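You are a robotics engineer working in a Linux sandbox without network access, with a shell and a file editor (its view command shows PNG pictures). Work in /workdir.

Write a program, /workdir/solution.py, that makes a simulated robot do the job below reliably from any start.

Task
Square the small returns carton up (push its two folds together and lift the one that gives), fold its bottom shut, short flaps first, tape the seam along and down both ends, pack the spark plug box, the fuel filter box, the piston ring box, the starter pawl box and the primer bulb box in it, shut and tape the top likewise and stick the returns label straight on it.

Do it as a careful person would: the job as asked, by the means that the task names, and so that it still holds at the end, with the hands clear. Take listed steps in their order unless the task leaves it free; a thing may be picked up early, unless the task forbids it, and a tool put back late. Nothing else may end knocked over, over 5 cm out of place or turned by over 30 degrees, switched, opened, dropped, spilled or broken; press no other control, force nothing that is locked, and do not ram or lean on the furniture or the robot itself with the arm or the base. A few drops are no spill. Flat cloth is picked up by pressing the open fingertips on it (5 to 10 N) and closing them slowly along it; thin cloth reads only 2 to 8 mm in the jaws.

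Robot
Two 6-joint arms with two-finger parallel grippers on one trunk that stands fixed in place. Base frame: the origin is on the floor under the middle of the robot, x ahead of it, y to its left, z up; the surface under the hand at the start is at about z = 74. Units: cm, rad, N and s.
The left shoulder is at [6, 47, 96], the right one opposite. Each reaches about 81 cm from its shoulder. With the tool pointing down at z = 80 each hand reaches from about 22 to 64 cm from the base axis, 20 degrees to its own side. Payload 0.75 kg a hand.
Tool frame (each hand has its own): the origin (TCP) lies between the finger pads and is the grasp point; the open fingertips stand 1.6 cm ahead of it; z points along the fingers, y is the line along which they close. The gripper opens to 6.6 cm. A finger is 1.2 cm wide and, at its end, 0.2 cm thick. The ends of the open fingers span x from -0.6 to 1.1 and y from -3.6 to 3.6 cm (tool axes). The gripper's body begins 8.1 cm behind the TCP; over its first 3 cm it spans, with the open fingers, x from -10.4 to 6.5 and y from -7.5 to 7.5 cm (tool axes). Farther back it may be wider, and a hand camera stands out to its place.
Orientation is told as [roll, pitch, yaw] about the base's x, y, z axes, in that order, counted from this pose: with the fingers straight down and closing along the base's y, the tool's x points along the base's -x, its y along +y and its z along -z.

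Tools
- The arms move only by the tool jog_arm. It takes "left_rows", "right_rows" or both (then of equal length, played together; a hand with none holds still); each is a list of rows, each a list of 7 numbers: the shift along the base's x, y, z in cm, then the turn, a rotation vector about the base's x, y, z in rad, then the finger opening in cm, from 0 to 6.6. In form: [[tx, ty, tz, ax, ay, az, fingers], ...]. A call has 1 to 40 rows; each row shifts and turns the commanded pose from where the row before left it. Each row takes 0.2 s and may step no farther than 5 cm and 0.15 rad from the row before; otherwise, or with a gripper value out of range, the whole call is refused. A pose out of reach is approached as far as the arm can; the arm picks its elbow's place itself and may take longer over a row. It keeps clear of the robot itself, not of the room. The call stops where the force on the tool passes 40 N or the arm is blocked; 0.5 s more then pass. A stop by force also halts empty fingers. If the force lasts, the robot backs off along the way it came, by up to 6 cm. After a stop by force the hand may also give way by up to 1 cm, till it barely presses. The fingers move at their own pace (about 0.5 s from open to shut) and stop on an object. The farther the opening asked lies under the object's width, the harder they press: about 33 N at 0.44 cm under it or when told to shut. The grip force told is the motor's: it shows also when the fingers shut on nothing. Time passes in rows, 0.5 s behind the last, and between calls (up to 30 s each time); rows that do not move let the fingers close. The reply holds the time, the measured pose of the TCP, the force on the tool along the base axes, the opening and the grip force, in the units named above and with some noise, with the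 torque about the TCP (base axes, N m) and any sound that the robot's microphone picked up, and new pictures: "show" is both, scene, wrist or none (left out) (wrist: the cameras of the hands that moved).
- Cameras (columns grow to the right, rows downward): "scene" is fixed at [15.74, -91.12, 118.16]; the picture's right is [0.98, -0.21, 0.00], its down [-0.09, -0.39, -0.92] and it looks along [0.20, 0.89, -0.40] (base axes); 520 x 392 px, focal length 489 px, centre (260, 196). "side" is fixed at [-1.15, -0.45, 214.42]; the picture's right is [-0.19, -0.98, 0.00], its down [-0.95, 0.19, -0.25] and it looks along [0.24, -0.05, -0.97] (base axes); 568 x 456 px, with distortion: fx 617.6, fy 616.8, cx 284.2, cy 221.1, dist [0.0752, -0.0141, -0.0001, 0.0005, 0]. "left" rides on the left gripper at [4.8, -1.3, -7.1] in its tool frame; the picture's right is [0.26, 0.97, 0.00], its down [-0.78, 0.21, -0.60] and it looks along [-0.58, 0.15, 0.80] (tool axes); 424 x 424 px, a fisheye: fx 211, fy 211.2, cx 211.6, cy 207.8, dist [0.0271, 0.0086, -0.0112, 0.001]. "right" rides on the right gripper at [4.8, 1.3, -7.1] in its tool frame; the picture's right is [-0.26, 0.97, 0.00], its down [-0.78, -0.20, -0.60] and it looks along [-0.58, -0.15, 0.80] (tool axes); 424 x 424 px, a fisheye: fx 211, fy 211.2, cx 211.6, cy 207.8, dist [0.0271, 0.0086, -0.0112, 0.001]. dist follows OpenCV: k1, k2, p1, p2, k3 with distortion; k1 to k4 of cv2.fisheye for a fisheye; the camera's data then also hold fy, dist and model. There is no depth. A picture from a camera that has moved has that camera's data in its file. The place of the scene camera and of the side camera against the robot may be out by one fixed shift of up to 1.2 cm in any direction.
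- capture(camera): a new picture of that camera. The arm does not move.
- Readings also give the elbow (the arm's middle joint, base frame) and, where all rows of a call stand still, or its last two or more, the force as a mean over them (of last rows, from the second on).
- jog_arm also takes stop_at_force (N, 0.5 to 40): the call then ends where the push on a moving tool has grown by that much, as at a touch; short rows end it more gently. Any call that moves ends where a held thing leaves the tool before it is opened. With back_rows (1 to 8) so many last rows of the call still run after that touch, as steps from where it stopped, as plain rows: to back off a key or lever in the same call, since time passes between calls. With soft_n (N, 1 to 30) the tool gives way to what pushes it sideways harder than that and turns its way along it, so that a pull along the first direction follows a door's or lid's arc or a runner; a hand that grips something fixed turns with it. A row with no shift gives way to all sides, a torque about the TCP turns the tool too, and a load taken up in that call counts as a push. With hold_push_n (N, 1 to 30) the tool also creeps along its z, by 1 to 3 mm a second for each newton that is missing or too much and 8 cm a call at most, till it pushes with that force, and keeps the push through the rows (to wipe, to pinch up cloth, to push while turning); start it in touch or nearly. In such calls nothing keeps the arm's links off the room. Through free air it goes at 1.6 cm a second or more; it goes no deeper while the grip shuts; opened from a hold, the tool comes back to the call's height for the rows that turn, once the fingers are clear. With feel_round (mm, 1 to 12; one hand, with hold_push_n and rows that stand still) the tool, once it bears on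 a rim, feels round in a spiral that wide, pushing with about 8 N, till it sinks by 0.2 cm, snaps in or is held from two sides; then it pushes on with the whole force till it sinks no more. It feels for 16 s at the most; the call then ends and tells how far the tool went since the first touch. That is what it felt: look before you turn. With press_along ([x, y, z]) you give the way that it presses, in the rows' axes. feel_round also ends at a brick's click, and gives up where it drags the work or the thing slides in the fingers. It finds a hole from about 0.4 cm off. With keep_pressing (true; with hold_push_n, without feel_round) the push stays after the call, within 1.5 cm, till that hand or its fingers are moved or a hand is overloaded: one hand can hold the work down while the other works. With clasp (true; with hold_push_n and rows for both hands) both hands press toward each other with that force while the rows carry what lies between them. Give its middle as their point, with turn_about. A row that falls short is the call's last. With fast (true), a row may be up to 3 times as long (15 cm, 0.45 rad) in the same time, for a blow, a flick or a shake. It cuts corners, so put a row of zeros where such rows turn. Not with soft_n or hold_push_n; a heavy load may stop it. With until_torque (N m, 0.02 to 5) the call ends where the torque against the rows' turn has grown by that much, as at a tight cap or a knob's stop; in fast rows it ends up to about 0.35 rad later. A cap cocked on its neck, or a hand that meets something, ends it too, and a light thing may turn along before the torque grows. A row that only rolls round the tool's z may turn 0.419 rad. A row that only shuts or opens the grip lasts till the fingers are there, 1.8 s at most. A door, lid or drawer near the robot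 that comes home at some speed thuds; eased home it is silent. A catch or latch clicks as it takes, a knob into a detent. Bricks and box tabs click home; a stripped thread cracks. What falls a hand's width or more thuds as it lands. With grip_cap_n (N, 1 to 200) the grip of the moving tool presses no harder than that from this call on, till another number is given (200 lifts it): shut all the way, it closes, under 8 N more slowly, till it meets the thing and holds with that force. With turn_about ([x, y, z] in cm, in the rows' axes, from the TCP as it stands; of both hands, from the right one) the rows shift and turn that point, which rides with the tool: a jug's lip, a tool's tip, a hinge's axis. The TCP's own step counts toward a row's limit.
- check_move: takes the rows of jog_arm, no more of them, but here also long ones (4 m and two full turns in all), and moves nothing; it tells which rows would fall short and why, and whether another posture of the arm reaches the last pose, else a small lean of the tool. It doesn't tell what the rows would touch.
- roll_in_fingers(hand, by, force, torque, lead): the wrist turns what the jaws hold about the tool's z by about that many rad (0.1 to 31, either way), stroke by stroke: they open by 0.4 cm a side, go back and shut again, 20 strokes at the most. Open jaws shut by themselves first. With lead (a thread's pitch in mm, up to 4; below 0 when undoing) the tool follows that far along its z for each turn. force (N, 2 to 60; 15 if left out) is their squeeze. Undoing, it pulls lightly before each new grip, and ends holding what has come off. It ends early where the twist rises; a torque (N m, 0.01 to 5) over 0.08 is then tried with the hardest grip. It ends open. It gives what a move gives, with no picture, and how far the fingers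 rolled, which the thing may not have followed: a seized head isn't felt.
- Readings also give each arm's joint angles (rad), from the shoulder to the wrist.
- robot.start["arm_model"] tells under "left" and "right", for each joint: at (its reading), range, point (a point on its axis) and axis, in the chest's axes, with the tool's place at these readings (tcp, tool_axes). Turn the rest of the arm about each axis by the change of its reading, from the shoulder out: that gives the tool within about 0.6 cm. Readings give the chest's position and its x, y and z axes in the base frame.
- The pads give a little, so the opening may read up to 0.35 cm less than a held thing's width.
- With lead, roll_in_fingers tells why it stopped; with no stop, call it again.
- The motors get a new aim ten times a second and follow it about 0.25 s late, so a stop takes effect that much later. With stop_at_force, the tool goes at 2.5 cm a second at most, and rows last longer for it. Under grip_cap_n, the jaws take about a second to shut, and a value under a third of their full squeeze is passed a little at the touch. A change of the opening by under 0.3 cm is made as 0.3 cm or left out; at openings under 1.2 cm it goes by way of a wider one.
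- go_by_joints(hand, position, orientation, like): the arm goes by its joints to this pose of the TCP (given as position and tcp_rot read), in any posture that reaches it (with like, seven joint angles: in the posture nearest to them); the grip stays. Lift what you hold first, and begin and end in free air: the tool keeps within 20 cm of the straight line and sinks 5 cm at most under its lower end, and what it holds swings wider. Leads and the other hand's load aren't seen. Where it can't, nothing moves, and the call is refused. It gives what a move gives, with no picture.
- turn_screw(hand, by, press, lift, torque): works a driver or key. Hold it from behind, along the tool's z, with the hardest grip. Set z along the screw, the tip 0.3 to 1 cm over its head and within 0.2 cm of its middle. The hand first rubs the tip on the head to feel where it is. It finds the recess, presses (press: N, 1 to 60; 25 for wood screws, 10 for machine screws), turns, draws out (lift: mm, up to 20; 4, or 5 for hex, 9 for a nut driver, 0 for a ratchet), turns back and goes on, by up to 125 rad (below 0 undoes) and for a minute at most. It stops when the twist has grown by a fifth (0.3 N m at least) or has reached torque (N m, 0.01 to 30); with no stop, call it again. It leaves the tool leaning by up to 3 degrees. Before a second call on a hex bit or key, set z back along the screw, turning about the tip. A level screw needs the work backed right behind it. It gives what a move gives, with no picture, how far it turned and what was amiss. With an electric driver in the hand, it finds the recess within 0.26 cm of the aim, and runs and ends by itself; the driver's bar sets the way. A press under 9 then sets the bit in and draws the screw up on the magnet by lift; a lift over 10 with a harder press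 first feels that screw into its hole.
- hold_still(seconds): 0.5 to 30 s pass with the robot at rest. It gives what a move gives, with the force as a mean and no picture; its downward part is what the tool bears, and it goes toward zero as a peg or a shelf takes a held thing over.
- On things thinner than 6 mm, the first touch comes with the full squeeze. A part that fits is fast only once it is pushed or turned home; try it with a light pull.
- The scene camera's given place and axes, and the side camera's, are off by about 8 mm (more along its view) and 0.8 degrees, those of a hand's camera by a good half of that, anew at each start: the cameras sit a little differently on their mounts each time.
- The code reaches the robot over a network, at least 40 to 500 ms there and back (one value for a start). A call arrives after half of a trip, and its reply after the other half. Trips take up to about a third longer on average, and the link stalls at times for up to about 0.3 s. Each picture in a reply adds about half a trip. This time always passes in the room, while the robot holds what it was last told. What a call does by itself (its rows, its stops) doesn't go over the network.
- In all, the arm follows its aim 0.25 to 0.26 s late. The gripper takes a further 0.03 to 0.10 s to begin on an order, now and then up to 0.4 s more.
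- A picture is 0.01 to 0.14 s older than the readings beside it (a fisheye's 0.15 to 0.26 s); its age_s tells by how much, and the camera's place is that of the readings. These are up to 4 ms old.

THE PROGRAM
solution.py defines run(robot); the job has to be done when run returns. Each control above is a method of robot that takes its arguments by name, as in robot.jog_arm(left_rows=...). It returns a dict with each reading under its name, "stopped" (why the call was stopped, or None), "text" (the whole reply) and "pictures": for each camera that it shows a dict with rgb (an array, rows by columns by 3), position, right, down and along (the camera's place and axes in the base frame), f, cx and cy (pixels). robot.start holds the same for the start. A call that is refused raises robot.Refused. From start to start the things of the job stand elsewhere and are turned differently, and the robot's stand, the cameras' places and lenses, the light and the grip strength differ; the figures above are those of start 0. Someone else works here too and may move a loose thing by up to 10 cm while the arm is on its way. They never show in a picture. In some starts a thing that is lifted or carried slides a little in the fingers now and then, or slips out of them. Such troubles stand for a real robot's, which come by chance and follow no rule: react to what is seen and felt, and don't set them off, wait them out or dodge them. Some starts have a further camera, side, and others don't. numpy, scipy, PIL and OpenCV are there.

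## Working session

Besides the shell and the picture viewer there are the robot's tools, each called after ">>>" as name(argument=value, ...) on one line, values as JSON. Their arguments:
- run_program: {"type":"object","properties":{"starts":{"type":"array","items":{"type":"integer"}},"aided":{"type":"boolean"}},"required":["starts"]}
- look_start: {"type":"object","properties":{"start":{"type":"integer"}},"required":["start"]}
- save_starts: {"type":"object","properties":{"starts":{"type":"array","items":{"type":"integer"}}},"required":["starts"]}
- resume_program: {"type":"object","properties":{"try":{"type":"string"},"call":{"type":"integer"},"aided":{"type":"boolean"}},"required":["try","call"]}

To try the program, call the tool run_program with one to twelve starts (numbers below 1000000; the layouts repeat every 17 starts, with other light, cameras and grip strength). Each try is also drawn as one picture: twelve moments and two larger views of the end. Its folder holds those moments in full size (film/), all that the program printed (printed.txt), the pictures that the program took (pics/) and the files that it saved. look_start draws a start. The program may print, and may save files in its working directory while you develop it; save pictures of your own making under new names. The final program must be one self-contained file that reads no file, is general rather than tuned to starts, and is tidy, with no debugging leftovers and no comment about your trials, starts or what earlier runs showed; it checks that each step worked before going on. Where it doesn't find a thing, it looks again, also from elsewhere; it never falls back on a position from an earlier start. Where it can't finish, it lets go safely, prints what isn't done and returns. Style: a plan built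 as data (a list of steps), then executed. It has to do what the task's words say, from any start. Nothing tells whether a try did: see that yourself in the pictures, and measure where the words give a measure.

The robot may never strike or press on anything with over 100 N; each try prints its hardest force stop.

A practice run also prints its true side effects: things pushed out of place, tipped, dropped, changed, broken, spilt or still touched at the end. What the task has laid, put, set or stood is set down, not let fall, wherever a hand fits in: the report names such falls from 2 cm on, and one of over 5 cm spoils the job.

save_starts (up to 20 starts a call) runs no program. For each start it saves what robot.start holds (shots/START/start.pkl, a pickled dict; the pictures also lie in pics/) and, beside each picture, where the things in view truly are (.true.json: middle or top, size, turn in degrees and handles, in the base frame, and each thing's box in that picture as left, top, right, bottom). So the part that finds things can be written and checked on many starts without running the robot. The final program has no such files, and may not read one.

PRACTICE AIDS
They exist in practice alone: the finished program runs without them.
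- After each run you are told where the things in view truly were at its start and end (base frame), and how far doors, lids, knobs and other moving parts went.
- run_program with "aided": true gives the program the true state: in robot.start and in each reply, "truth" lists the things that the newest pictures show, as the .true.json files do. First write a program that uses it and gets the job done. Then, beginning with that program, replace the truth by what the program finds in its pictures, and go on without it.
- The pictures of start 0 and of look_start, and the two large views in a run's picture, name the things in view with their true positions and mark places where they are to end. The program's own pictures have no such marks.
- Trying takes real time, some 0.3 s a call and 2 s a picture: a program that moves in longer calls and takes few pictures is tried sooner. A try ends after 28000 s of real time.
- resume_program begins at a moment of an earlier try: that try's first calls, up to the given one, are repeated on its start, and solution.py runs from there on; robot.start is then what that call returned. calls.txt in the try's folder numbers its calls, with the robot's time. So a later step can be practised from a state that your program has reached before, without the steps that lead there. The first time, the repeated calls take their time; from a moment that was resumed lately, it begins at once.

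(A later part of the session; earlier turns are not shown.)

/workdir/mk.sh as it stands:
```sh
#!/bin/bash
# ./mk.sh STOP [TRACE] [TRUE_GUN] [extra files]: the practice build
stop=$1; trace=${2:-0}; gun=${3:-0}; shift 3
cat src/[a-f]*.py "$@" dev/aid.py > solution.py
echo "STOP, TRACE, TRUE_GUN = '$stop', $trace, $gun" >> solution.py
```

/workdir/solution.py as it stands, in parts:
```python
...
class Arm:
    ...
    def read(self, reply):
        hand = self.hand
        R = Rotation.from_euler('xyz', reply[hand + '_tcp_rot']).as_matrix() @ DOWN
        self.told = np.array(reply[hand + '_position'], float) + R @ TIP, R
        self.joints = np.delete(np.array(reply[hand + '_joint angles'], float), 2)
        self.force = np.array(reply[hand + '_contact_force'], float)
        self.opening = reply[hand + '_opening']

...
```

```bash
cd /workdir && sed -n 330,640p src/e_steps.py
```

```text
    unturned.R = rot(unturned.seam, 180) @ unturned.R
    if job.eyes.rather(unturned, job.carton):
        job.carton = unturned
        raise Failed('the carton has not turned over')


# ---------------------------------------------------------------- the flaps

def on_short_flaps(c, folding, angle, off=0.0):
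    """The shut fingers of the folding hands on the outside of their short flaps. Any other hand backs the carton below its flap."""
    poses = {}
    for hand in HANDS:
        (hinge, way, normal), (_, out, along, _) = c.flap(hand, c.up, angle), c.wall(hand)
        away = along * np.sign(along @ c.across)
        at, tilt = hinge - 1.3 * EZ + out * (0.4 + off), 25
        if hand in folding:
            at, tilt = hinge + way * np.interp(angle, (10, 70), (5.3, 3.7)) + normal * (0.35 + off), np.interp(angle, (0, 60, 90, 150), (27, 22, 22, 2))
        poses[hand] = *within_reach(hand, at + away * 1.5, tool(leaning(-out, tilt) + 0.15 * away, x=-away)), 0
    return poses


def bend_short_flaps(job, folding, goal, seconds):
    """Bends these hands' short flaps inward to an angle, holds them there, and looks how far they spring back."""
    H, c = job.hands, job.carton
    start = min(c.flaps[hand, c.up] for hand in folding)
    H.swing(**{hand: (*within_reach(hand, p + 7 * EZ, R), 0) for hand, (p, R, _) in on_short_flaps(c, folding, start, 2.5).items()})
    H.settle(**on_short_flaps(c, folding, start, 2.5))
    H.follow([on_short_flaps(c, folding, angle) for angle in np.linspace(start, goal, 14)], step=1.0, wait=1)
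    H.call('hold_still', seconds=seconds)
    H.follow([on_short_flaps(c, folding, angle) for angle in np.linspace(goal, goal / 2, 6)] + [on_short_flaps(c, folding, goal / 2, 1.5)], step=1.5)
    H.move(**{hand: within_reach(hand, H[hand].aim[0] + 8 * EZ, H[hand].aim[1]) for hand in HANDS})
    job.park()
    c.flaps.update({(hand, c.up): 0.56 * goal for hand in folding})
    job.look(*HANDS)


def fold_short_flaps(job):
    """Folds both short flaps well past shut and holds them there, so that they stay shut. On its shut bottom the carton would slide
    between the two hands, so there each flap is first creased alone, and so is one that has stayed behind."""
    angle = lambda hand: job.carton.flaps[hand, job.carton.up]
    for goal in (161, 164, 167, 167):
        uncreased = [hand for hand in HANDS if angle(hand) < 40]
        if job.carton.up > 0 or len(uncreased) == 1:
            for hand in uncreased:
                bend_short_flaps(job, [hand], 108, 3)
            if min(map(angle, HANDS)) < 40:
                continue
        bend_short_flaps(job, HANDS, goal, 30)
        if min(map(angle, HANDS)) > 87:
            return
    raise Failed('the short flaps do not stay shut')


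def on_long_flaps(c, angle, off, tilt, inside=False):
    """Shut fingers on the outside, or the inside, of both long flaps."""
    poses = {}
    for hand in HANDS:
        wall = c.long_wall(hand)
        (hinge, way, normal), out = c.flap(wall, c.up, angle), c.wall(wall)[1]
        R = tool(leaning(-out, tilt), x=-out if inside else out)
        side = -1 if inside else 1
        poses[hand] = *within_reach(hand, hinge + way * (5.8 if inside else 5.2) + side * normal * (BOARD / 2 + off + 0.6 * abs(R[:, 0] @ normal)), R), 0
    return poses


def fold_long_flaps(job):
    """Folds both long flaps down on the short ones; they spring back about half way."""
    H = job.hands
    for goal in (92, 97, 102):
        c = job.carton
        walls = [c.long_wall(hand) for hand in HANDS]
        start = min(c.flaps[wall, c.up] for wall in walls)
        tilt = lambda angle: np.interp(angle, (-30, 0, 90), (62, 48, 40))
        H.swing(**{hand: (*within_reach(hand, p + 6 * EZ, R), 0) for hand, (p, R, _) in on_long_flaps(c, start, 4, tilt(start)).items()})
        H.settle(**on_long_flaps(c, start, 1.5, tilt(start)))
        H.follow([on_long_flaps(c, angle, 0, tilt(angle)) for angle in np.linspace(start, goal, 12)], step=1.0, wait=1)
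        H.call('hold_still', seconds=30)
        H.follow([on_long_flaps(c, angle, 0, tilt(angle)) for angle in np.linspace(goal, 25, 5)], step=1.5)
        H.move(**{hand: within_reach(hand, H[hand].aim[0] + 6 * EZ, H[hand].aim[1]) for hand in HANDS})
        job.park()
        c.flaps.update({(wall, c.up): 52 for wall in walls})
        c = job.look(*walls)
        if min(c.flaps[wall, c.up] for wall in walls) > 42:
            return
    raise Failed('the long flaps do not fold')


def spread_flaps(job):
    """Bends the long top flaps outward, to make room for a hand in the carton."""
    H = job.hands
    for goal in (-60, -70, -80):
        c = job.carton
        H.swing(**{hand: (*within_reach(hand, p + 6 * EZ, R), 0) for hand, (p, R, _) in on_long_flaps(c, 0, 3, 22, True).items()})
        H.settle(**on_long_flaps(c, 0, 3, 22, True))
        H.follow([on_long_flaps(c, angle, 0, 22, True) for angle in np.linspace(0, goal, 7)], step=1.0, wait=1)
        H.follow([on_long_flaps(c, angle, 0.5, 22, True) for angle in (-35, -10)], step=1.5)
        H.move(**{hand: within_reach(hand, H[hand].aim[0] + 8 * EZ, H[hand].aim[1]) for hand in HANDS})
        job.park()
        c.flaps.update({('front', 1): -28, ('back', 1): -28})
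        c = job.look('front', 'back')
        if max(c.flaps['front', 1], c.flaps['back', 1]) < -18:
            return
    raise Failed('the long flaps do not stay bent outward')


# ---------------------------------------------------------------- taping

SEAM_END = LONG / 2 + BOARD
GUN_HELD = (ROLLER - GUN_GRASP) * vec(1, -1, -1), np.diag([1.0, -1, -1])  # the roller's place and the gun's axes in the hand


def gun_axes(travel, lean):
    """The gun nose down, its handle leaning so far the way that it travels."""
    nose, side = -EZ * cosd(lean) - travel * sind(lean), EZ * sind(lean) - travel * cosd(lean)
    return np.column_stack([nose, side, np.cross(nose, side)])


def holding(job, roller, axes):
    """The right hand's pose that puts the gun's roller at this place."""
    p, R = job.held
    return roller - axes @ R.T @ p, axes @ R.T


def rearing(job, place, share):
    """The gun on its way from lying at a place to standing on its nose, which rests on the table all the while."""
    p, G = lying(place, TABLE + GUN_HALF)
    rim = p + G @ (ROLLER - GUN_HALF * EZ)
    rim = rim - share * max(0, rim[0] - 66) * EX
    G = between((rim, rot(G[:, 0], job.gun_tilt) @ G), (rim, gun_axes(heading(165), 40)), share)[1]
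    return holding(job, vec(rim[0], rim[1], TABLE + ROLLER_RADIUS * norm(G[:2, 2])) + GUN_HALF * G[:, 2], G)


def gun_aloft(job, place):
    p, G = lying(place, TABLE + GUN_HALF)
    nose = p + G @ ROLLER
    return holding(job, vec(min(nose[0] - 8, 58), nose[1] + 2, 84), gun_axes(heading(150), 5))


def show_gun(job):
    """Holds the gun over the seam's far end, and measures how it lies in the hand."""
    job.hands.settle(right=Roller(job).pose(-SEAM_END - 5, 6, -15), step=2.5, turn=0.08, tolerance=0.3)
    job.held = job.eyes.held_gun(job.held, job.carton.panels())


def check_grip(job):
    p, R = job.held
    along, _, outward = ROLLER - R.T @ p - GUN_GRASP
    if abs(along) > 2.2 or outward > 1.9 or norm(rotvec(R @ GUN_HELD[1].T)) > 0.16:
        raise Failed('the tape gun has slid in the fingers')


def take_gun(job):
    """Takes the gun by its handle, with the wrist bent back as the taping needs it, and rears it up on its nose."""
    H = job.hands

    def grasp():
        job.held = GUN_HELD
        for job.gun_tilt in range(25):
            at, R = rearing(job, job.eyes.places['tape gun'], 0)
            if all(-2.98 < inverse('right', at - back * R[:, 2], R, bent=True)[0][3] - H['right'].offset[3] < 0 for back in (0, 6, 14)):
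                return at, R
        raise Failed('the tape gun lies out of reach')

    def approach():
        at, R = grasp()
        return (at - 14 * R[:, 2], R, OPEN), (at - 6 * R[:, 2], R, 4.2)

    if 'tape gun' not in job.eyes.places:
        raise Failed('the tape gun is not at its place')
    if not any(job.reach_for('tape gun', 'right', True, approach) for _ in range(4)):
        raise Failed('the tape gun does not lie still')
    at, R = grasp()
    H.settle(right=(at - 0.6 * R[:, 2], R), step=1.5)
    H.move(right=(at,), wait=1)
    job.take('tape gun', 'right', GUN_WIDTH)
    H['right'].load = GUN_MASS / 2, job.held[0] * 0.45
    H.move(right=[rearing(job, job.taken.place, share) for share in np.linspace(0.1, 1, 10)], step=1.5, turn=0.06, wait=1)


def lift_gun(job):
    job.hands['right'].load = GUN_MASS, job.held[0] * 0.45
    job.hands.move(right=gun_aloft(job, job.taken.place), step=2, turn=0.06)
    show_gun(job)
    check_grip(job)


def return_gun(job):
    """Stands the gun on its nose and lowers it to where it lay."""
    H, home = job.hands, job.homes['tape gun']
    show_gun(job)
    H.settle(right=gun_aloft(job, home), step=2.5, turn=0.08, tolerance=0.3)
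    p, R = rearing(job, home, 1)
    H.move(right=(p + 2 * EZ, R), step=2, turn=0.06)
    H.move(right=(p, R), step=0.6)
    H['right'].load = GUN_MASS / 2, job.held[0] * 0.45
    H.move(right=[rearing(job, home, share) for share in np.linspace(0.9, 0, 10)], step=1.5, turn=0.06, wait=1)
    job.release(5.0, home)
    H.move(right=(H['right'].aim[0] - 14 * H['right'].aim[1][:, 2],), wait=1)
    job.eyes.still_there('tape gun', 'right')
    job.park('right')


def gun_way(job, goal):
    """The poses through which the fallen gun is best slid to a goal: to where there is room to turn it, round, and on."""
    start, others, ways = job.eyes.places['fallen gun'], job.obstacles(['fallen gun'])[1:], []
    outline = np.vstack([part.corners()[::3] for part in gun_parts(np.zeros(3), np.eye(3)).values()])
    least, roll = wrap(goal[2] - start[2]), start[5] + wrap(goal[5] - start[5])
    vias = [start[:2]] + [goal[:2] + (x, y) for x in (-6, 0, 6, 12) for y in (-14, -7, 0)]
    for turn, via in itertools.product((least, least - math.copysign(360, least)), vias):
        keys = [start] + [at_rest(place, roll) for place in ((*via, start[2]), (*via, start[2] + turn), (*goal[:2], start[2] + turn))]
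        way = [fallen(x) for a, b in zip(keys, keys[1:]) for x in np.linspace(a, b, math.ceil(norm((b - a) / (2, 2, 10, 1, 5, 5))), False)] + [fallen(goal)]
        gaps = np.min([solid.distance(np.array([p + outline @ G.T for p, G in way])).min(1) for solid in others], axis=0)
        ways.append(((gaps - np.minimum(2, gaps[0] + 0.4 * np.arange(len(way)))).min() - 0.02 * len(way), way))
    return max(ways, key=lambda pair: pair[0])[1]


def gun_grip(job, poses, part):
    """How the hand best takes a part of the fallen gun from above to lead it through these poses, if it can at all.
    Tells how many of them it gets through, the hand's pose in the gun's axes and the bend of its wrist."""
    arm, (p, G), others, options = job.hands['right'], poses[0], job.obstacles(['fallen gun'])[1:], []
    parts = KINDS['fallen gun'].shape(job.eyes.places['fallen gun'])
    beside = [parts[name] for name in {'handle': ('roll', 'plate'), 'roll': ('handle',), 'roller': ('roll',)}[part]]
    middle = parts[part].p
    closing = {'handle': G[:, 1], 'roll': G[:, 2], 'roller': unit(np.cross(EZ, middle - shoulder('right')))}[part]
    down = unit(closing * closing[2] - EZ)
    places = {'handle': [middle + u * G[:, 0] + 1.2 * down for u in (2.7, -0.5, -4)], 'roll': [middle - 0.25 * closing - 3.4 * down], 'roller': [middle]}[part]
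    for at, lean, skew, side, bent in itertools.product(places, (0, -20, 20, -40, 40, -55, 55), (0, -12, 12, -24, 24), (-1, 1), (False, True)):
        R = rot(np.cross(closing, down), skew) @ tool(rot(closing, lean) @ down, y=side * closing)
        inside, qs = (G.T @ (at - p), G.T @ R), []
        for pose in [(at - 8 * R[:, 2], R)] + [(a + A @ inside[0], A @ inside[1]) for a, A in poses]:
            q, margin = arm.joints_for(*pose, qs[-1] if qs else None, bent and not qs)
            if min(margin, arm.ease(q)) < 0.03 or qs and np.abs(q - qs[-1]).max() > 0.7:
                break
            qs.append(q)
        if len(qs) > 3 and clearance('right', qs[:2], hand_points(5), beside).min() > 0:
            count = np.argmin(np.r_[clearance('right', qs, hand_points(5)[::2], others) > 0.3, False]) - 1
            options += [(count - abs(lean) / 40 - abs(skew) / 3 - norm(at - p) / 8 - bent / 2, count, inside, bent)] * int(count > 2)
    return max(options, key=lambda option: option[0], default=())[1:]


def lead_gun(job, part, way, rolling=()):
    """Takes the fallen gun by a part, slides it as far as can be along its way(), rolls it if it gets to the end, and lets go.
    Tells whether the hand could get at that part."""
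    def hand_at(pose, back=0):
        return pose[0] + pose[1] @ (inside[0] - back * inside[1][:, 2]), pose[1] @ inside[1]

    H, grip, on_edge = job.hands, gun_grip(job, [*way(), *rolling], part), part == 'roll'
    if not grip:
        return False
    count, inside, bent = grip
    if job.reach_for('fallen gun', 'right', bent, lambda: [(*hand_at(fallen(job.eyes.places['fallen gun']), 8), OPEN)]):
        poses = way()
        poses, rolling = poses[:count], rolling if count > len(poses) + 6 else ()
        H.settle(right=(*hand_at(poses[0], 3.5), OPEN if on_edge else 5), step=1.5)
        H.move(right=hand_at(poses[0]), step=1.0, wait=1)
        job.take('fallen gun', 'right', 5.45 if on_edge else GUN_WIDTH)
        H.move(right=[hand_at(pose) for pose in (*((p + 1.2 * on_edge * EZ, G) for p, G in poses), poses[-1], *rolling)], step=1.2, turn=0.07, wait=1)
        job.release(OPEN)
        p, R = H['right'].aim
        H.move(right=[(p - 5 * R[:, 2],), within_reach('right', p - 6 * R[:, 2] + 6 * EZ, R)], step=2)
    return True


def shift_gun(job, home):
    """Slides the fallen gun toward its own place and, unless it lies right side up, rolls it on there by a quarter turn.
    Where the hand cannot take it for that, it is towed nearer by its roller."""
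    def towed():
        p, G = fallen(job.eyes.places['fallen gun'])
        return [(p + share * (home - p - G @ ROLLER - (12, 4, 0)) * vec(1, 1, 0), G) for share in np.linspace(0, 1, 12)]

    quarters = round(job.eyes.places['fallen gun'][5] / 90) % 4
    on_edge = quarters % 2
    goal, along = at_rest(home + (0, 7 * on_edge, 0), 90 * quarters), heading(home[2])
    (p, G), rim = fallen(goal), vec(*goal[:2], TABLE) + np.cross(along, EZ) * (2.7 if on_edge else ROLL_RADIUS)
    rolling = [(rim + rot(along, angle) @ (p - rim), rot(along, angle) @ G) for angle in np.linspace(0, 60 if on_edge else 80, 9) if quarters]
    if not lead_gun(job, 'roll' if on_edge else 'handle', lambda: gun_way(job, goal), rolling) and not lead_gun(job, 'roller', towed):
        raise Failed('the fallen gun lies out of reach')


def recover_gun(job):
    """Finds the gun after it has left the hand, and brings it back to its place, right side up."""
    eyes, offset = job.eyes, lambda turn: (rot(EZ, turn) @ ROLL) * vec(1, 1, 0)
    home = job.homes['tape gun'] + offset(job.homes['tape gun'][2])
    for _ in range(9):
        eyes.find('fallen gun', eyes.survey(FAR_SURVEY, ['right']))
        x = eyes.places['fallen gun']
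        if norm((x[:2] - home[:2]) / 4) < 1 and np.abs(wrap((x - at_rest(home, 0))[2:]) / (15, 1, 6, 8)).max() < 1:
            eyes.places['tape gun'] = eyes.places.pop('fallen gun')[:3] - offset(x[2])
            return
        shift_gun(job, home)
    raise Failed('the tape gun cannot be brought back to its place')


def hold_seam(job):
    """The left fingertips press both long flaps shut, toward the seam's near end."""
    H, c = job.hands, job.carton
    R = tool(leaning(-c.seam, 35), x=c.seam)
    at = c.top + 8.3 * c.seam + 0.25 * EZ
    H.swing(left=(at + 9 * EZ, R, OPEN))
    H.settle(left=(at + 6.5 * EZ,))
    H.move(left=(at - 2.2 * EZ,), step=0.8, wait=1)


class Roller:
    """Steers the gun's roller in the seam's plane: s along the seam from its middle, h above the carton's top."""

    def __init__(self, job):
        self.job, self.hands, self.top, self.seam, self.across = job, job.hands, job.carton.top, job.carton.seam, job.carton.across
        self.snug = job.hands['right'].opening
        self.aside = 0.0
```

```bash
cd /workdir && sed -n 640,946p src/e_steps.py; cat src/f_plan.py
```

```text
    def pose(self, s, h, lean):
        return holding(self.job, self.top + s * self.seam + h * EZ + self.aside * self.across, gun_axes(self.seam, lean))

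    def flattest(self, h):
        """The lean at the far wall: as near level as the roll's room above the mat allows, since a slanted gun prises the jaws open."""
        room = lambda lean: self.top[2] + h + (gun_axes(self.seam, lean) @ (ROLL - ROLLER))[2] - ROLL_RADIUS - MAT
        return next((lean for lean in range(-72, -55) if room(lean) > 0.85), -55)

    def where(self):
        p, R = self.hands['right'].pose
        d = p + R @ self.job.held[0] - self.top
        return vec(d @ self.seam, d[2], d @ self.across)

    def go(self, *points, step=0.5):
        self.hands.move(right=[self.pose(*point) for point in points], step=step, turn=0.05, wait=1)
        if abs(self.hands['right'].opening - self.snug) > 0.25:
            raise Failed('the tape gun has twisted in the fingers')
        return self.where()

    def steer(self, *points):
        """A move in touch, after which the aim is shifted against the roller's drift from the seam."""
        s, h, off = self.go(*points)
        self.aside = np.clip(self.aside - 0.7 * off, -2, 2)
        return vec(s, h)

    def press(self, face, way, lean, bends, slide=vec(0, 0)):
        """Presses the roller on a face, with the arm giving way by more and more cm, until the tape is heard to stick; tells the aim that does it."""
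        aim, bend, depth, before = face, 0, 0, self.hands['right'].opening
        self.hands.heard('rip')
        for k, wanted in enumerate(bends):
            depth += wanted - bend
            aim = face + depth * way + k * slide
            bend = (aim - self.steer((*aim, lean))) @ way
            if self.hands.heard('rip') or self.hands['right'].opening > before + 0.06:
                break
        return aim


def roll_tape(job):
    """Rolls the tape up the far end and along the seam to beyond its middle, and cuts it off."""
    H, roller = job.hands, Roller(job)
    end, r = SEAM_END, ROLLER_RADIUS
    H.move(right=roller.pose(-end - 6, 0, -40), step=2, turn=0.06)
    H.settle(right=roller.pose(-end - 4, -3.6, roller.flattest(-4.4)), step=1.5, turn=0.06, tolerance=0.3)
    roller.aside = -0.5
    for h in (-4.4, -2.4, -0.5):
        lean = roller.flattest(h)
        roller.go((-end - r - 0.8, h + 0.6, lean))
        s, h = roller.press(vec(-end - r, h), vec(1, 0), lean, (1.0, 1.3, 1.6, 1.9), vec(0, -0.1))
        roller.go((-end - r - 0.8, h, lean))
    roller.aside = -0.5
    roller.go((-end - r - 0.5, 2, -50), (-end + 0.6, 2.4, -8))
    job.held = job.eyes.held_gun(job.held, job.carton.panels())
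    check_grip(job)
    roller.go((-end + 0.6, 2.2, -8))
    s, h = roller.press(vec(-end + 0.6, r), vec(0, -1), -8, (1.4, 1.8, 2.2))
    h -= 0.9
    for s in (-8, -4, 2.2):
        roller.steer((s, h, -7))
    H.move(right=[roller.pose(2.2, 4, -6), roller.pose(-9, 6, -8)], step=1.0, turn=0.06)
    H.shift(left=5 * EZ, step=1.0)
    job.park('left')
    job.carton.flaps.update({(wall, job.carton.up): 90 for wall in WALLS})


def taped_halves(job):
    """Looks at the seam from both its ends: which spots of its far half and of its near half are taped."""
    c = job.look()
    shut, sprung = (folded(folded(c, ('front', c.up), angle), ('back', c.up), angle) for angle in (90, 50))
    if job.eyes.rather(sprung, shut):
        job.carton = sprung
        return [False], [False]
    job.carton, z = shut, leaning(heading(100), 45)
    job.hands.swing(right=(*within_reach('right', c.top - LONG / 2 * c.seam - 20 * z, tool(z, x=-EZ)), OPEN))
    views = job.eyes.views()
    return job.eyes.taped(views, c, -1), job.eyes.taped(views, c, 1)


def tape_seam(job):
    """Tapes the seam from its far end, turns the carton half round and does so again, till no spot is seen bare."""
    if 'tape gun' not in job.eyes.places and not execute(job, 'bring the tape gun back', 3, recover_gun):
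        stand_back(job)
    turn_carton(job, SEAM)
    for attempt in range(7):
        far, near = (all(spots[:8 if attempt > 3 else 9]) for spots in taped_halves(job))
        if far and near:
            return
        if far:
            turn_carton(job, SEAM, half_round=True)
        take_gun(job)
        hold_seam(job)
        lift_gun(job)
        roll_tape(job)
        return_gun(job)
    raise Failed('the tape does not stick all along the seam')


# ---------------------------------------------------------------- packing

# For each box: its place along the seam, and across it from the carton's middle. The tall ones stand clear of the short flaps' swing.
SLOTS = {'spark plug box': (1.6, -2.6), 'fuel filter box': (-3.2, -3.2), 'piston ring box': (-5.4, 4.2), 'starter pawl box': (5.6, 3.8),
         'primer bulb box': (-0.1, 4.9)}
Grasp = collections.namedtuple('Grasp', 'room hand turn tilt roll onward bent wide')


def on_box(job, name, grasp):
    """The hand's pose on a box, turned so far from along it. The fingers lean that way, and grip so far onward from its middle."""
    size = BOXES[name]
    p, axes = lying(job.eyes.places[name] + grasp.turn * EZ, TABLE + size[2])
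    way, depth = axes[:, 0], min(1.6, size[2] - 0.6 - 3 * abs(sind(grasp.roll)))
    return p - depth * EZ + way * grasp.onward, rot(way, grasp.roll) @ tool(leaning(way, grasp.tilt), x=-way)


def best_grasp(job, name, tilts, rolls, onwards, shifts):
    """The best grasp of these kinds on a box that is then to go through these shifts."""
    hand, size = hand_for(job.eyes.places[name]), BOXES[name]
    arm, others, options = job.hands[hand], job.obstacles([name])[1:], []
    sides = range(0, 360, 90 if size[0] < 1.1 * size[1] else 180)
    for side, skew, tilt, roll, onward, bent in itertools.product(sides, (0, -9, 9), tilts, rolls, onwards, (False, True)):
        grasp = Grasp(0, hand, side + skew, tilt, roll, onward, bent, OPEN)
        at, R = on_box(job, name, grasp)
        qs, margins = zip(*(arm.joints_for(at + shift, R, bent=bent) for shift in (-11 * R[:, 2], 4 * EZ, 0, *shifts)))
        ease = min(*margins, *map(arm.ease, qs), 1.3 - np.abs(np.diff(qs, axis=0)).max(), 0.12)
        for spare in (2.0, 1.3) * int(ease > -0.1):
            wide = min(OPEN, size[0 if side % 180 else 1] + spare)
            room = min(clearance(hand, qs, hand_points(wide), others).min(), 1.2)
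            odd = abs(skew) / 25 + abs(tilt - 24) / 40 + abs(roll) / 20 + 0.3 * bent - spare / 4
            options.append((12 * ease + room + 3 * min(room, 0.4) - odd, grasp._replace(room=room, wide=wide)))
    return max(options, default=(0, grasp._replace(room=-9)))[1]


def take_box(job, name, grasp, shifts):
    """Takes a box from the table and leads it through these shifts, unless it is seen to have been moved. Tells its middle in the hand."""
    H, hand = job.hands, grasp.hand

    def approach():
        at, R = on_box(job, name, grasp)
        return (*within_reach(hand, at - 11 * R[:, 2], R), OPEN), (at + 3.5 * EZ, R, grasp.wide)

    if grasp.room < -0.7:
        raise Failed('there is no room to take the %s' % name)
    if not job.reach_for(name, hand, grasp.bent, approach):
        return None
    (at, R), box = on_box(job, name, grasp), KINDS[name].shape(job.eyes.places[name])['box']
    H.move(**{hand: [(at + 2.6 * EZ, R), (at,)]}, step=1.2, wait=1)
    if H[hand].error[2] > 0.8:
        raise Failed('the fingers do not get down beside the %s' % name)
    H.settle(**{hand: ()})
    job.take(name, hand, *BOXES[name])
    H[hand].cargo = (box.corners() - at) @ R
    H.move(**{hand: [within_reach(hand, at + shift, R) for shift in shifts]}, step=2)
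    return R.T @ (box.p - at)


def set_box_down(job, shift):
    """Sets the box in the hand down on the table, shifted so far from where it was taken."""
    H, (_, hand, width, place, (at, R), bent) = job.hands, job.taken
    H.swing(**{hand: within_reach(hand, at + shift + 6 * EZ, R)}, bent=bent)
    H.move(**{hand: (at + shift + 0.2 * EZ, R)}, step=1.2, wait=1)
    job.release(width + 1.3, place + shift)
    H.move(**{hand: within_reach(hand, at + shift + 9 * EZ, R)})


def fetch_box(job, name):
    """Takes a box so that the cameras will clear the carton. One that has got too near other things for that is first put back where it lay.
    Tells the hand's tilt on it and its middle in the hand."""
    for _ in range(6):
        back, end = (job.homes[name] - job.eyes.places[name]) * vec(1, 1, 0), BOXES[name][0] / 2 - 1.3
        grasp = best_grasp(job, name, (24, 18, 30), (0, -8, 8), [0.7 * max(0, 4.2 - abs(SLOTS[name][1]))], [9 * EZ])
        if grasp.room > 0.4 or norm(back) < 2:
            inside = take_box(job, name, grasp, [9 * EZ])
            if inside is not None:
                return grasp.tilt, inside
        else:
            shifts = [EZ + 2 * unit(back), 6 * EZ + 0.6 * back, 6 * EZ + back]
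            if take_box(job, name, best_grasp(job, name, (-20, 0, 20, 40), (0, -10, 10, -18, 18), (0, -end, end), shifts), shifts) is not None:
                set_box_down(job, back)
    raise Failed('the %s does not lie still' % name)


def find_box(job, name):
    """Looks for a box that has left the hand: on the table, in the carton from both sides, and farther afield."""
    eyes, c = job.eyes, job.carton
    if eyes.spot(name, eyes.survey(SURVEY)):
        return
    outside = [Solid(middle + 11 * out, tool(EZ, x=out), (20, 50, 1)) for middle, out, _, _ in map(c.wall, WALLS)]
    for hand in HANDS:
        far = SIDE[hand] * c.across
        R = tool(leaning(far, 24), x=-far)
        job.hands.swing(**{hand: (*within_reach(hand, c.p + 3 * far - 19 * R[:, 2], R), OPEN)})
        x, support = KINDS[name].find(eyes.views(hand), c.p[:2] - 16, c.p[:2] + 16, outside)
        job.park(hand)
        if support > 0.22:
            eyes.places[name] = x
            return
    eyes.find(name, eyes.views())


def pack_box(job, name):
    """Takes a box and sets it down in its slot on the carton's floor, or beside it where another box is in the way."""
    H, eyes, c, size, (s, t) = job.hands, job.eyes, job.carton, BOXES[name], SLOTS[name]
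    if name not in eyes.places:
        find_box(job, name)
    if not c.surrounds(eyes.places[name]):
        tilt, inside = fetch_box(job, name)
        hand, far, slot = job.taken.hand, np.sign(t) * c.across, c.p + s * c.seam + t * c.across
        R = rot(c.across, 3.3 * s) @ tool(leaning(far, tilt), x=-far)
        at = vec(*slot[:2], FLOOR + size[2] / 2 + abs(sind(3.3 * s)) * size[1] / 2 + 0.3) - R @ inside
        way_out = [within_reach(hand, at + 3.5 * EZ - back * R[:, 2], R) for back in (1, 9, 18)]
        H.swing(**{hand: way_out[2]})
        H.settle(**{hand: way_out[1]})
        for aside in vec(0, 1, -1, 0)[:, None] * np.sign(s) * c.seam:
            H.move(**{hand: [(way_out[0][0] + aside, way_out[0][1]), (at + aside, R)]}, step=1.2, wait=1)
            if H[hand].error[2] < 1.0:
                break
        if not job.holds():
            raise Failed('the %s has left the hand' % name)
        if aside.any() and size[2] > 3:
            H.move(**{hand: (at, R)}, step=0.5, wait=1)
        job.release(job.taken.width + 0.9, vec(*(H[hand].aim[0] + R @ inside)[:2], azimuth(c.across)))
        H.move(**{hand: way_out}, step=2, wait=1)
        if not eyes.packed(hand, c, name) and eyes.spot(name, eyes.survey(SURVEY)) and not c.surrounds(eyes.places[name]):
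            raise Failed('the %s lies outside the carton' % name)
    job.park()
    job.look()
    del eyes.places[name]


# ---------------------------------------------------------------- the label

def take_label(job):
    """Pinches the end of the label that stands out from the feeder, and peels it off upward."""
    H = job.hands

    def pinch():
        p, axes = lying(job.eyes.places['label'], FEEDER_TOP)
        way = axes[:, 0]
        return p - LABEL[0] / 2 * way, way, tool(leaning(way, 65), x=np.cross(way, EZ))

    def approach():
        end, _, R = pinch()
        return [(end - 7 * R[:, 2] + 3 * EZ, R, OPEN)]

    if not any(job.reach_for('label', 'left', True, approach) for _ in range(4)):
        raise Failed('the label does not lie still')
    end, way, R = pinch()
    H.settle(left=(end - 2 * way, R, 2.5))
    H.settle(left=(end + PINCH * way,), step=1.0, tolerance=0.1)
    job.take('label', 'left', 0)
    H.move(left=(end + PINCH * way + 5 * EZ,), step=0.7, wait=1)
    H.move(left=(end + PINCH * way + 12 * EZ,), step=1.0, wait=1)
    H['left'].cargo = np.array([R.T @ ((LABEL[0] - PINCH) * way - 6 * EZ) + side * LABEL[1] / 2 * EX for side in (-1, 1)])
    if not job.eyes.feeder_empty(job.taken.place):
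        job.release(OPEN, job.taken.place)
        raise Failed('the label stays on its feeder')


def label_place(c):
    """The label's middle, on the near half of the top, and the way to its free end."""
    return c.top - 3.4 * c.across, -c.seam


def dab(job, s):
    """The right fingertips press on the label, so far from its middle toward its free end."""
    H, (middle, way) = job.hands, label_place(job.carton)
    p, R = middle + s * way + 0.25 * EZ, tool(leaning(-way, 25), x=way)
    H.settle(right=(p + 1.8 * EZ, R, 4.5), tolerance=0.3)
    H.move(right=(p - 0.8 * EZ,), step=0.6, wait=1)


def lay_label(job):
    """Lays the label lengthwise on the top, and lets go of it while the right hand holds its free end down."""
    H, c = job.hands, job.look()
    middle, way = label_place(c)
    at, R = middle - (LABEL[0] / 2 - PINCH) * way, tool(leaning(way, 80), x=np.cross(way, EZ))
    H.swing(left=(at + 9 * EZ + way, R), bent=True)
    H.swing(right=(middle + 8 * EZ + 9 * way - 4 * c.across, tool(leaning(heading(75), 30), x=-EZ), OPEN))
    H.settle(left=(at + 5.8 * EZ + way, R))
    aside, turn = job.eyes.held_label(way)
    at, R = at - aside * np.cross(EZ, way), rot(EZ, -turn) @ R
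    H.settle(left=(at + 5.8 * EZ + way, R))
    H.move(left=[(at + 4.3 * EZ + way,), (at + 3 * EZ + 0.5 * way,), (at + 1.8 * EZ + 0.2 * way,)], step=0.5, wait=1)
    dab(job, 4.3)
    H.shift(right=2.3 * EZ)
    dab(job, 2)
    H.move(left=(at + 2.6 * EZ + 0.2 * way,), step=0.5)
    job.release(1.6)
    H.move(left=(at + 2.6 * EZ - 4 * way,), step=0.4, wait=1)
    H.shift(left=6 * EZ - 2 * way)
    job.park('left')


def press_label(job):
    """Presses the rest of the label down, and looks whether it lies straight on the top."""
    H, c = job.hands, job.carton
    for s in (0.2, -1.6, -3.3, -4.9):
        H.shift(right=2.3 * EZ)
        dab(job, s)
    H.shift(right=7 * EZ)
    job.park('right')
    middle, way = label_place(job.look())
    x = job.eyes.label(vec(*middle[:2], azimuth(way)), c.top[2] + 0.1)
    if x is None or abs(wrap(x[2] - azimuth(way))) > 8:
        raise Failed('the label does not lie straight on the top')


# ---------------------------------------------------------------- the plan

# Each step: what it does, how often it may be tried, its function and that function's arguments.
PLAN = [
    ('find the things', 2, get_ready),
    ('push the flat carton open', 3, push_folds),
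    ('stand it bottom up', 1, stand_up),
    ('square it up', 3, square_up),
    ('fold the short bottom flaps', 3, fold_short_flaps),
    ('turn it for the taping', 3, turn_carton, SEAM),
    ('fold the long bottom flaps', 3, fold_long_flaps),
    ('tape the bottom seam', 5, tape_seam),
    ('turn the carton over', 3, turn_over),
    ('turn it for the packing', 3, turn_carton, SEAM),
    ('spread the long top flaps', 3, spread_flaps),
    *(('pack the ' + name, 5, pack_box, name) for name in SLOTS),
    ('fold the short top flaps', 3, fold_short_flaps),
    ('fold the long top flaps', 3, fold_long_flaps),
    ('tape the top seam', 5, tape_seam),
    ('turn it for the label', 3, turn_carton, SEAM),
    ('peel the label off', 4, take_label),
    ('lay the label on the top', 2, lay_label),
    ('press the label down', 1, press_label),
]


def stand_back(job):
    """After a mishap: draws both hands back, puts down the gun or a box that one of them holds, and parks them."""
    H = job.hands
    if job.taken and (job.taken.name == 'fallen gun' or not job.holds()):
        job.release(job.taken.width + 1.3, job.taken.place if job.taken.name == 'label' else None)
    for hand in HANDS:
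        H[hand].bias = np.zeros(6)
    H.move(step=1.5, **{hand: within_reach(hand, H[hand].aim[0] - 3 * H[hand].aim[1][:, 2] + 5 * EZ, H[hand].aim[1]) for hand in HANDS})
    if job.taken and job.taken.name == 'tape gun':
        job.park('left')
        return_gun(job)
    elif job.taken and job.taken.name in BOXES:
        set_box_down(job, np.zeros(3))
    job.park(*('right',) if job.taken else HANDS)


def let_go(job):
    """Leaves the work with both hands empty and clear of it."""
    for _ in range(3):
        try:
            stand_back(job)
            if job.taken:
                at, R = job.taken.pose
                job.hands.swing(left=(at + 8 * EZ, R), bent=True)
                job.hands.move(left=(at + 2 * EZ,), step=1.0)
                job.release(2.5, job.taken.place)
                stand_back(job)
            return
        except Exception as trouble:
            print('While letting go: %s.' % trouble)


def execute(job, what, tries, step, *arguments):
    """Does a step, and after a mishap stands back, looks and does it again. Tells whether it is done."""
    for attempt in range(tries):
        try:
            if attempt:
                stand_back(job)
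                if job.carton and not job.taken:
                    job.look()
            step(job, *arguments)
            return True
        except Exception as trouble:
            print('Trying to %s: %s.' % (what, trouble))
    return False


def run(robot):
    job = Job(robot)
    for k, step in enumerate(PLAN):
        if not execute(job, *step):
            let_go(job)
            print('Not done: %s.' % '; '.join(what for what, *_ in PLAN[k:]))
            return
    print('The carton is packed, taped and labelled.')
```

```bash
cd /workdir && ./mk.sh none 0 0 && python -c "import ast;ast.parse(open('solution.py').read())"
```

```text
(no output)
```

>>> run_program(starts=[94,100,101,102,103,104,105,106,107,108,109,110], aided=true)

```text
start 94: the program ran to its end; ended at 1768 s after 799 calls; force stops 0; side effects: none; picture: runs/074_start94/film.png
truly, at the start (base frame, cm): small returns carton middle [48.3, 4.8, 74.4], turned -102.0 degrees; spark plug box middle [37.6, 31.2, 75.3], turned 34.0 degrees; small returns carton inside top [44.0, 5.8, 82.0], turned -102.0 degrees; fuel filter box middle [46.5, 29.9, 75.7], turned -96.0 degrees; piston ring box middle [31.6, -23.7, 75.0], turned -168.0 degrees; starter pawl box middle [37.1, -32.1, 75.2], turned -93.0 degrees; primer bulb box middle [47.7, -24.9, 75.6], turned -89.0 degrees; returns label middle [60.0, 33.9, 81.5], turned -71.0 degrees; small returns carton back bottom flap middle [36.4, -7.9, 75.3], turned to 0.0 degrees (shut 90.0, open 0.0); small returns carton right bottom flap middle [36.0, -11.4, 74.6], turned to -0.0 degrees (shut 90.0, open 0.0); small returns carton back wall middle [45.1, -9.8, 75.3], turned to 178.0 degrees (shut 90.0, open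 0.0); small returns carton back top flap middle [53.8, -11.7, 75.3], turned to 0.0 degrees (shut 90.0, open 0.0); small returns carton front bottom flap middle [39.6, 6.7, 74.4], turned to 0.0 degrees (shut 90.0, open 0.0); small returns carton left bottom flap middle [40.8, 10.1, 75.0], turned to 0.0 degrees (shut 90.0, open 0.0); small returns carton left wall middle [49.1, 8.3, 75.0], turned to 2.0 degrees (shut 90.0, open 0.0); small returns carton front top flap middle [57.0, 2.9, 74.4], turned to 0.0 degrees (shut 90.0, open 0.0)
truly, at the end (base frame, cm): small returns carton middle [48.4, 7.0, 79.4], turned -58.0 degrees; spark plug box middle [45.0, 3.0, 75.8], turned -147.0 degrees; fuel filter box middle [43.0, 7.2, 76.6], turned 34.0 degrees; piston ring box middle [35.7, 5.4, 75.9], turned 123.0 degrees; starter pawl box middle [42.1, -4.3, 76.1], turned -147.0 degrees; primer bulb box middle [37.8, 0.3, 76.1], turned 122.0 degrees; returns label middle [39.4, 1.1, 84.7], turned -147.0 degrees; small returns carton left top flap middle [38.2, 9.0, 84.1], turned to 90.9 degrees (shut 90.0, open 0.0); small returns carton back top flap middle [38.9, 0.5, 84.5], turned to 90.3 degrees (shut 90.0, open 0.0); small returns carton right top flap middle [45.9, -3.6, 84.1], turned to 90.0 degrees (shut 90.0, open 0.0); small returns carton left wall middle [36.1, 12.2, 79.4], turned to 88.1 degrees (shut 90.0, open 0.0); small returns carton back wall middle [35.7, -1.6, 79.4], turned to 91.9 degrees (shut 90.0, open 0.0); small returns carton front top flap middle [45.2, 5.0, 84.5], turned to 90.2 degrees (shut 90.0, open 0.0); small returns carton right wall middle [48.0, -6.7, 79.4], turned to 88.1 degrees (shut 90.0, open 0.0); small returns carton left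 bottom flap middle [38.2, 9.0, 74.7], turned to 89.7 degrees (shut 90.0, open 0.0); small returns carton back bottom flap middle [38.9, 0.5, 74.4], turned to 90.0 degrees (shut 90.0, open 0.0)
truly, parts that move: small returns carton back bottom flap turns from 90 (shut) to 0 (open) degrees: 0 at the start, -1.5 to 90.4 on the way, 90 at the end; small returns carton right bottom flap turns from 90 (shut) to 0 (open) degrees: -0 at the start, -0 to 152.7 on the way, 89.7 at the end; small returns carton back wall turns from 90 (shut) to 0 (open) degrees: 178 at the start, 46.4 to 178 on the way, 91.9 at the end; small returns carton back top flap turns from 90 (shut) to 0 (open) degrees: 0 at the start, -50.5 to 90.4 on the way, 90.3 at the end; small returns carton front bottom flap turns from 90 (shut) to 0 (open) degrees: 0 at the start, -1.4 to 90.5 on the way, 90 at the end; small returns carton left bottom flap turns from 90 (shut) to 0 (open) degrees: 0 at the start, 0 to 152.2 on the way, 89.7 at the end; small returns carton left wall turns from 90 (shut) to 0 (open) degrees: 2 at the start, 2 to 133.6 on the way, 88.1 at the end; small returns carton front top flap turns from 90 (shut) to 0 (open) degrees: 0 at the start, -51.1 to 90.4 on the way, 90.2 at the end
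Trying to pack the spark plug box: stopped in row 5 (left hand): the held thing left the tool; the commanded pose is now the measured one.
Trying to pack the fuel filter box: stopped in row 5 (left hand): the held thing left the tool; the commanded pose is now the measured one.
ready[mat [47.  1.]] open[THING MISSEEN flat carton [-0.2 -0.4  0.1]] stand[a74] square[a98] short1[/87/88; /93/93] long1[/52/50] tape1[gun slid [0.2 0.2 1.4]; ok|###......; gun slid [-0.1  0.2  1.5]; ok|ok] spread[/-24/-24] spark[#356 stopped in row 5 (left hand): the held thing left the tool;  ] fuel[#402 stopped in row 5 (left hand): the held thing left the tool;  ] short2[/57/0; /57/53; MISSEEN [-0. -0.] yaw-0 ang0 flap-4 s0.49; /90/91] long2[/53/50] tape2[ok|###.....#; ok|ok] END label3 #799 t1768

start 100: the program ran to its end; ended at 1557 s after 770 calls; force stops 0; side effects: none; picture: runs/074_start100/film.png
truly, at the start (base frame, cm): small returns carton middle [39.5, 6.8, 74.4], turned -87.0 degrees; spark plug box middle [35.6, 29.5, 75.3], turned -11.0 degrees; small returns carton inside top [35.0, 6.6, 82.0], turned -87.0 degrees; fuel filter box middle [27.2, 41.0, 75.7], turned -29.0 degrees; piston ring box middle [25.7, -23.2, 75.0], turned 99.0 degrees; starter pawl box middle [23.0, -44.9, 75.2], turned -164.0 degrees; primer bulb box middle [23.2, -36.0, 75.6], turned 152.0 degrees; returns label middle [51.1, 33.6, 81.5], turned -88.0 degrees; small returns carton back bottom flap middle [31.3, -8.6, 75.3], turned to 0.0 degrees (shut 90.0, open 0.0); small returns carton back wall middle [40.2, -8.2, 75.3], turned to 178.0 degrees (shut 90.0, open 0.0); small returns carton back top flap middle [49.0, -7.8, 75.3], turned to 0.0 degrees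 (shut 90.0, open 0.0); small returns carton front bottom flap middle [30.6, 6.4, 74.4], turned to 0.0 degrees (shut 90.0, open 0.0); small returns carton left bottom flap middle [30.8, 9.9, 75.0], turned to 0.0 degrees (shut 90.0, open 0.0); small returns carton left wall middle [39.3, 10.3, 75.0], turned to 2.0 degrees (shut 90.0, open 0.0); small returns carton front top flap middle [48.3, 7.2, 74.4], turned to 0.0 degrees (shut 90.0, open 0.0); small returns carton left top flap middle [47.8, 10.7, 75.0], turned to 0.0 degrees (shut 90.0, open 0.0)
truly, at the end (base frame, cm): small returns carton middle [42.5, 7.2, 79.4], turned -58.0 degrees; spark plug box middle [39.5, 2.8, 75.8], turned -150.0 degrees; small returns carton inside top [36.0, 3.1, 75.0], turned -58.0 degrees; fuel filter box middle [37.7, 6.9, 76.5], turned -147.0 degrees; piston ring box middle [29.3, 5.6, 75.9], turned 124.0 degrees; starter pawl box middle [36.6, -4.7, 76.1], turned -148.0 degrees; primer bulb box middle [31.8, 0.7, 76.1], turned -148.0 degrees; returns label middle [33.4, 1.0, 84.7], turned -149.0 degrees; small returns carton left top flap middle [32.4, 9.2, 83.9], turned to 93.2 degrees (shut 90.0, open 0.0); small returns carton back top flap middle [33.1, 0.5, 84.5], turned to 90.3 degrees (shut 90.0, open 0.0); small returns carton right top flap middle [40.0, -3.5, 84.0], turned to 92.1 degrees (shut 90.0, open 0.0); small returns carton left wall middle [30.2, 12.3, 79.4], turned to 87.5 degrees (shut 90.0, open 0.0); small returns carton back wall middle [29.9, -1.5, 79.4], turned to 92.5 degrees (shut 90.0, open 0.0); small returns carton front top flap middle [39.3, 5.2, 84.5], turned to 90.3 degrees (shut 90.0, open 0.0); small returns carton right wall middle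 [42.2, -6.6, 79.4], turned to 87.5 degrees (shut 90.0, open 0.0); small returns carton left bottom flap middle [32.4, 9.2, 74.7], turned to 89.7 degrees (shut 90.0, open 0.0)
truly, parts that move: small returns carton back bottom flap turns from 90 (shut) to 0 (open) degrees: 0 at the start, -1.5 to 90.4 on the way, 90 at the end; small returns carton back wall turns from 90 (shut) to 0 (open) degrees: 178 at the start, 47.4 to 178 on the way, 92.5 at the end; small returns carton back top flap turns from 90 (shut) to 0 (open) degrees: 0 at the start, -50.4 to 90.4 on the way, 90.3 at the end; small returns carton front bottom flap turns from 90 (shut) to 0 (open) degrees: 0 at the start, -1.4 to 90.4 on the way, 90 at the end; small returns carton left bottom flap turns from 90 (shut) to 0 (open) degrees: 0 at the start, 0 to 147.4 on the way, 89.7 at the end; small returns carton left wall turns from 90 (shut) to 0 (open) degrees: 2 at the start, 2 to 132.6 on the way, 87.5 at the end; small returns carton front top flap turns from 90 (shut) to 0 (open) degrees: 0 at the start, -50.5 to 90.4 on the way, 90.3 at the end; small returns carton left top flap turns from 90 (shut) to 0 (open) degrees: 0 at the start, 0 to 153.8 on the way, 93.2 at the end
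ready[mat [37.  1.]] stand[a73] square[a97] short1[/84/92; /90/93] long1[/47/50] tape1[ok|####.....; ok|ok] spread[/-23/-23] short2[/56/1; /56/56; /92/94] long2[/53/50] tape2[ok|####.....; ok|ok] END label3 #770 t1557

start 101: the program ran to its end; ended at 1468 s after 742 calls; force stops 0; side effects: none; picture: runs/074_start101/film.png
truly, at the start (base frame, cm): small returns carton middle [39.5, 9.6, 74.4], turned -81.0 degrees; spark plug box middle [33.8, 44.3, 75.3], turned -129.0 degrees; small returns carton inside top [35.1, 8.9, 82.0], turned -81.0 degrees; fuel filter box middle [30.3, 33.6, 75.7], turned 68.0 degrees; piston ring box middle [32.1, -25.6, 75.0], turned -1.0 degrees; starter pawl box middle [32.0, -35.4, 75.2], turned -127.0 degrees; primer bulb box middle [44.3, -21.8, 75.6], turned -61.0 degrees; returns label middle [46.3, 38.0, 81.5], turned -78.0 degrees; small returns carton left wall middle [39.0, 13.1, 75.0], turned to 2.0 degrees (shut 90.0, open 0.0); small returns carton left bottom flap middle [30.6, 11.7, 75.0], turned to 0.0 degrees (shut 90.0, open 0.0); small returns carton left top flap middle [47.4, 14.4, 75.0], turned to 0.0 degrees (shut 90.0, open 0.0); small returns carton front bottom flap middle [30.8, 8.2, 74.4], turned to 0.0 degrees (shut 90.0, open 0.0); small returns carton back bottom flap middle [33.1, -6.6, 75.3], turned to 0.0 degrees (shut 90.0, open 0.0); small returns carton front top flap middle [48.3, 11.0, 74.4], turned to 0.0 degrees (shut 90.0, open 0.0); label feeder middle [48.8, 38.5, 77.7], turned -78.0 degrees; small returns carton back wall middle [41.9, -5.2, 75.3], turned to 178.0 degrees (shut 90.0, open 0.0)
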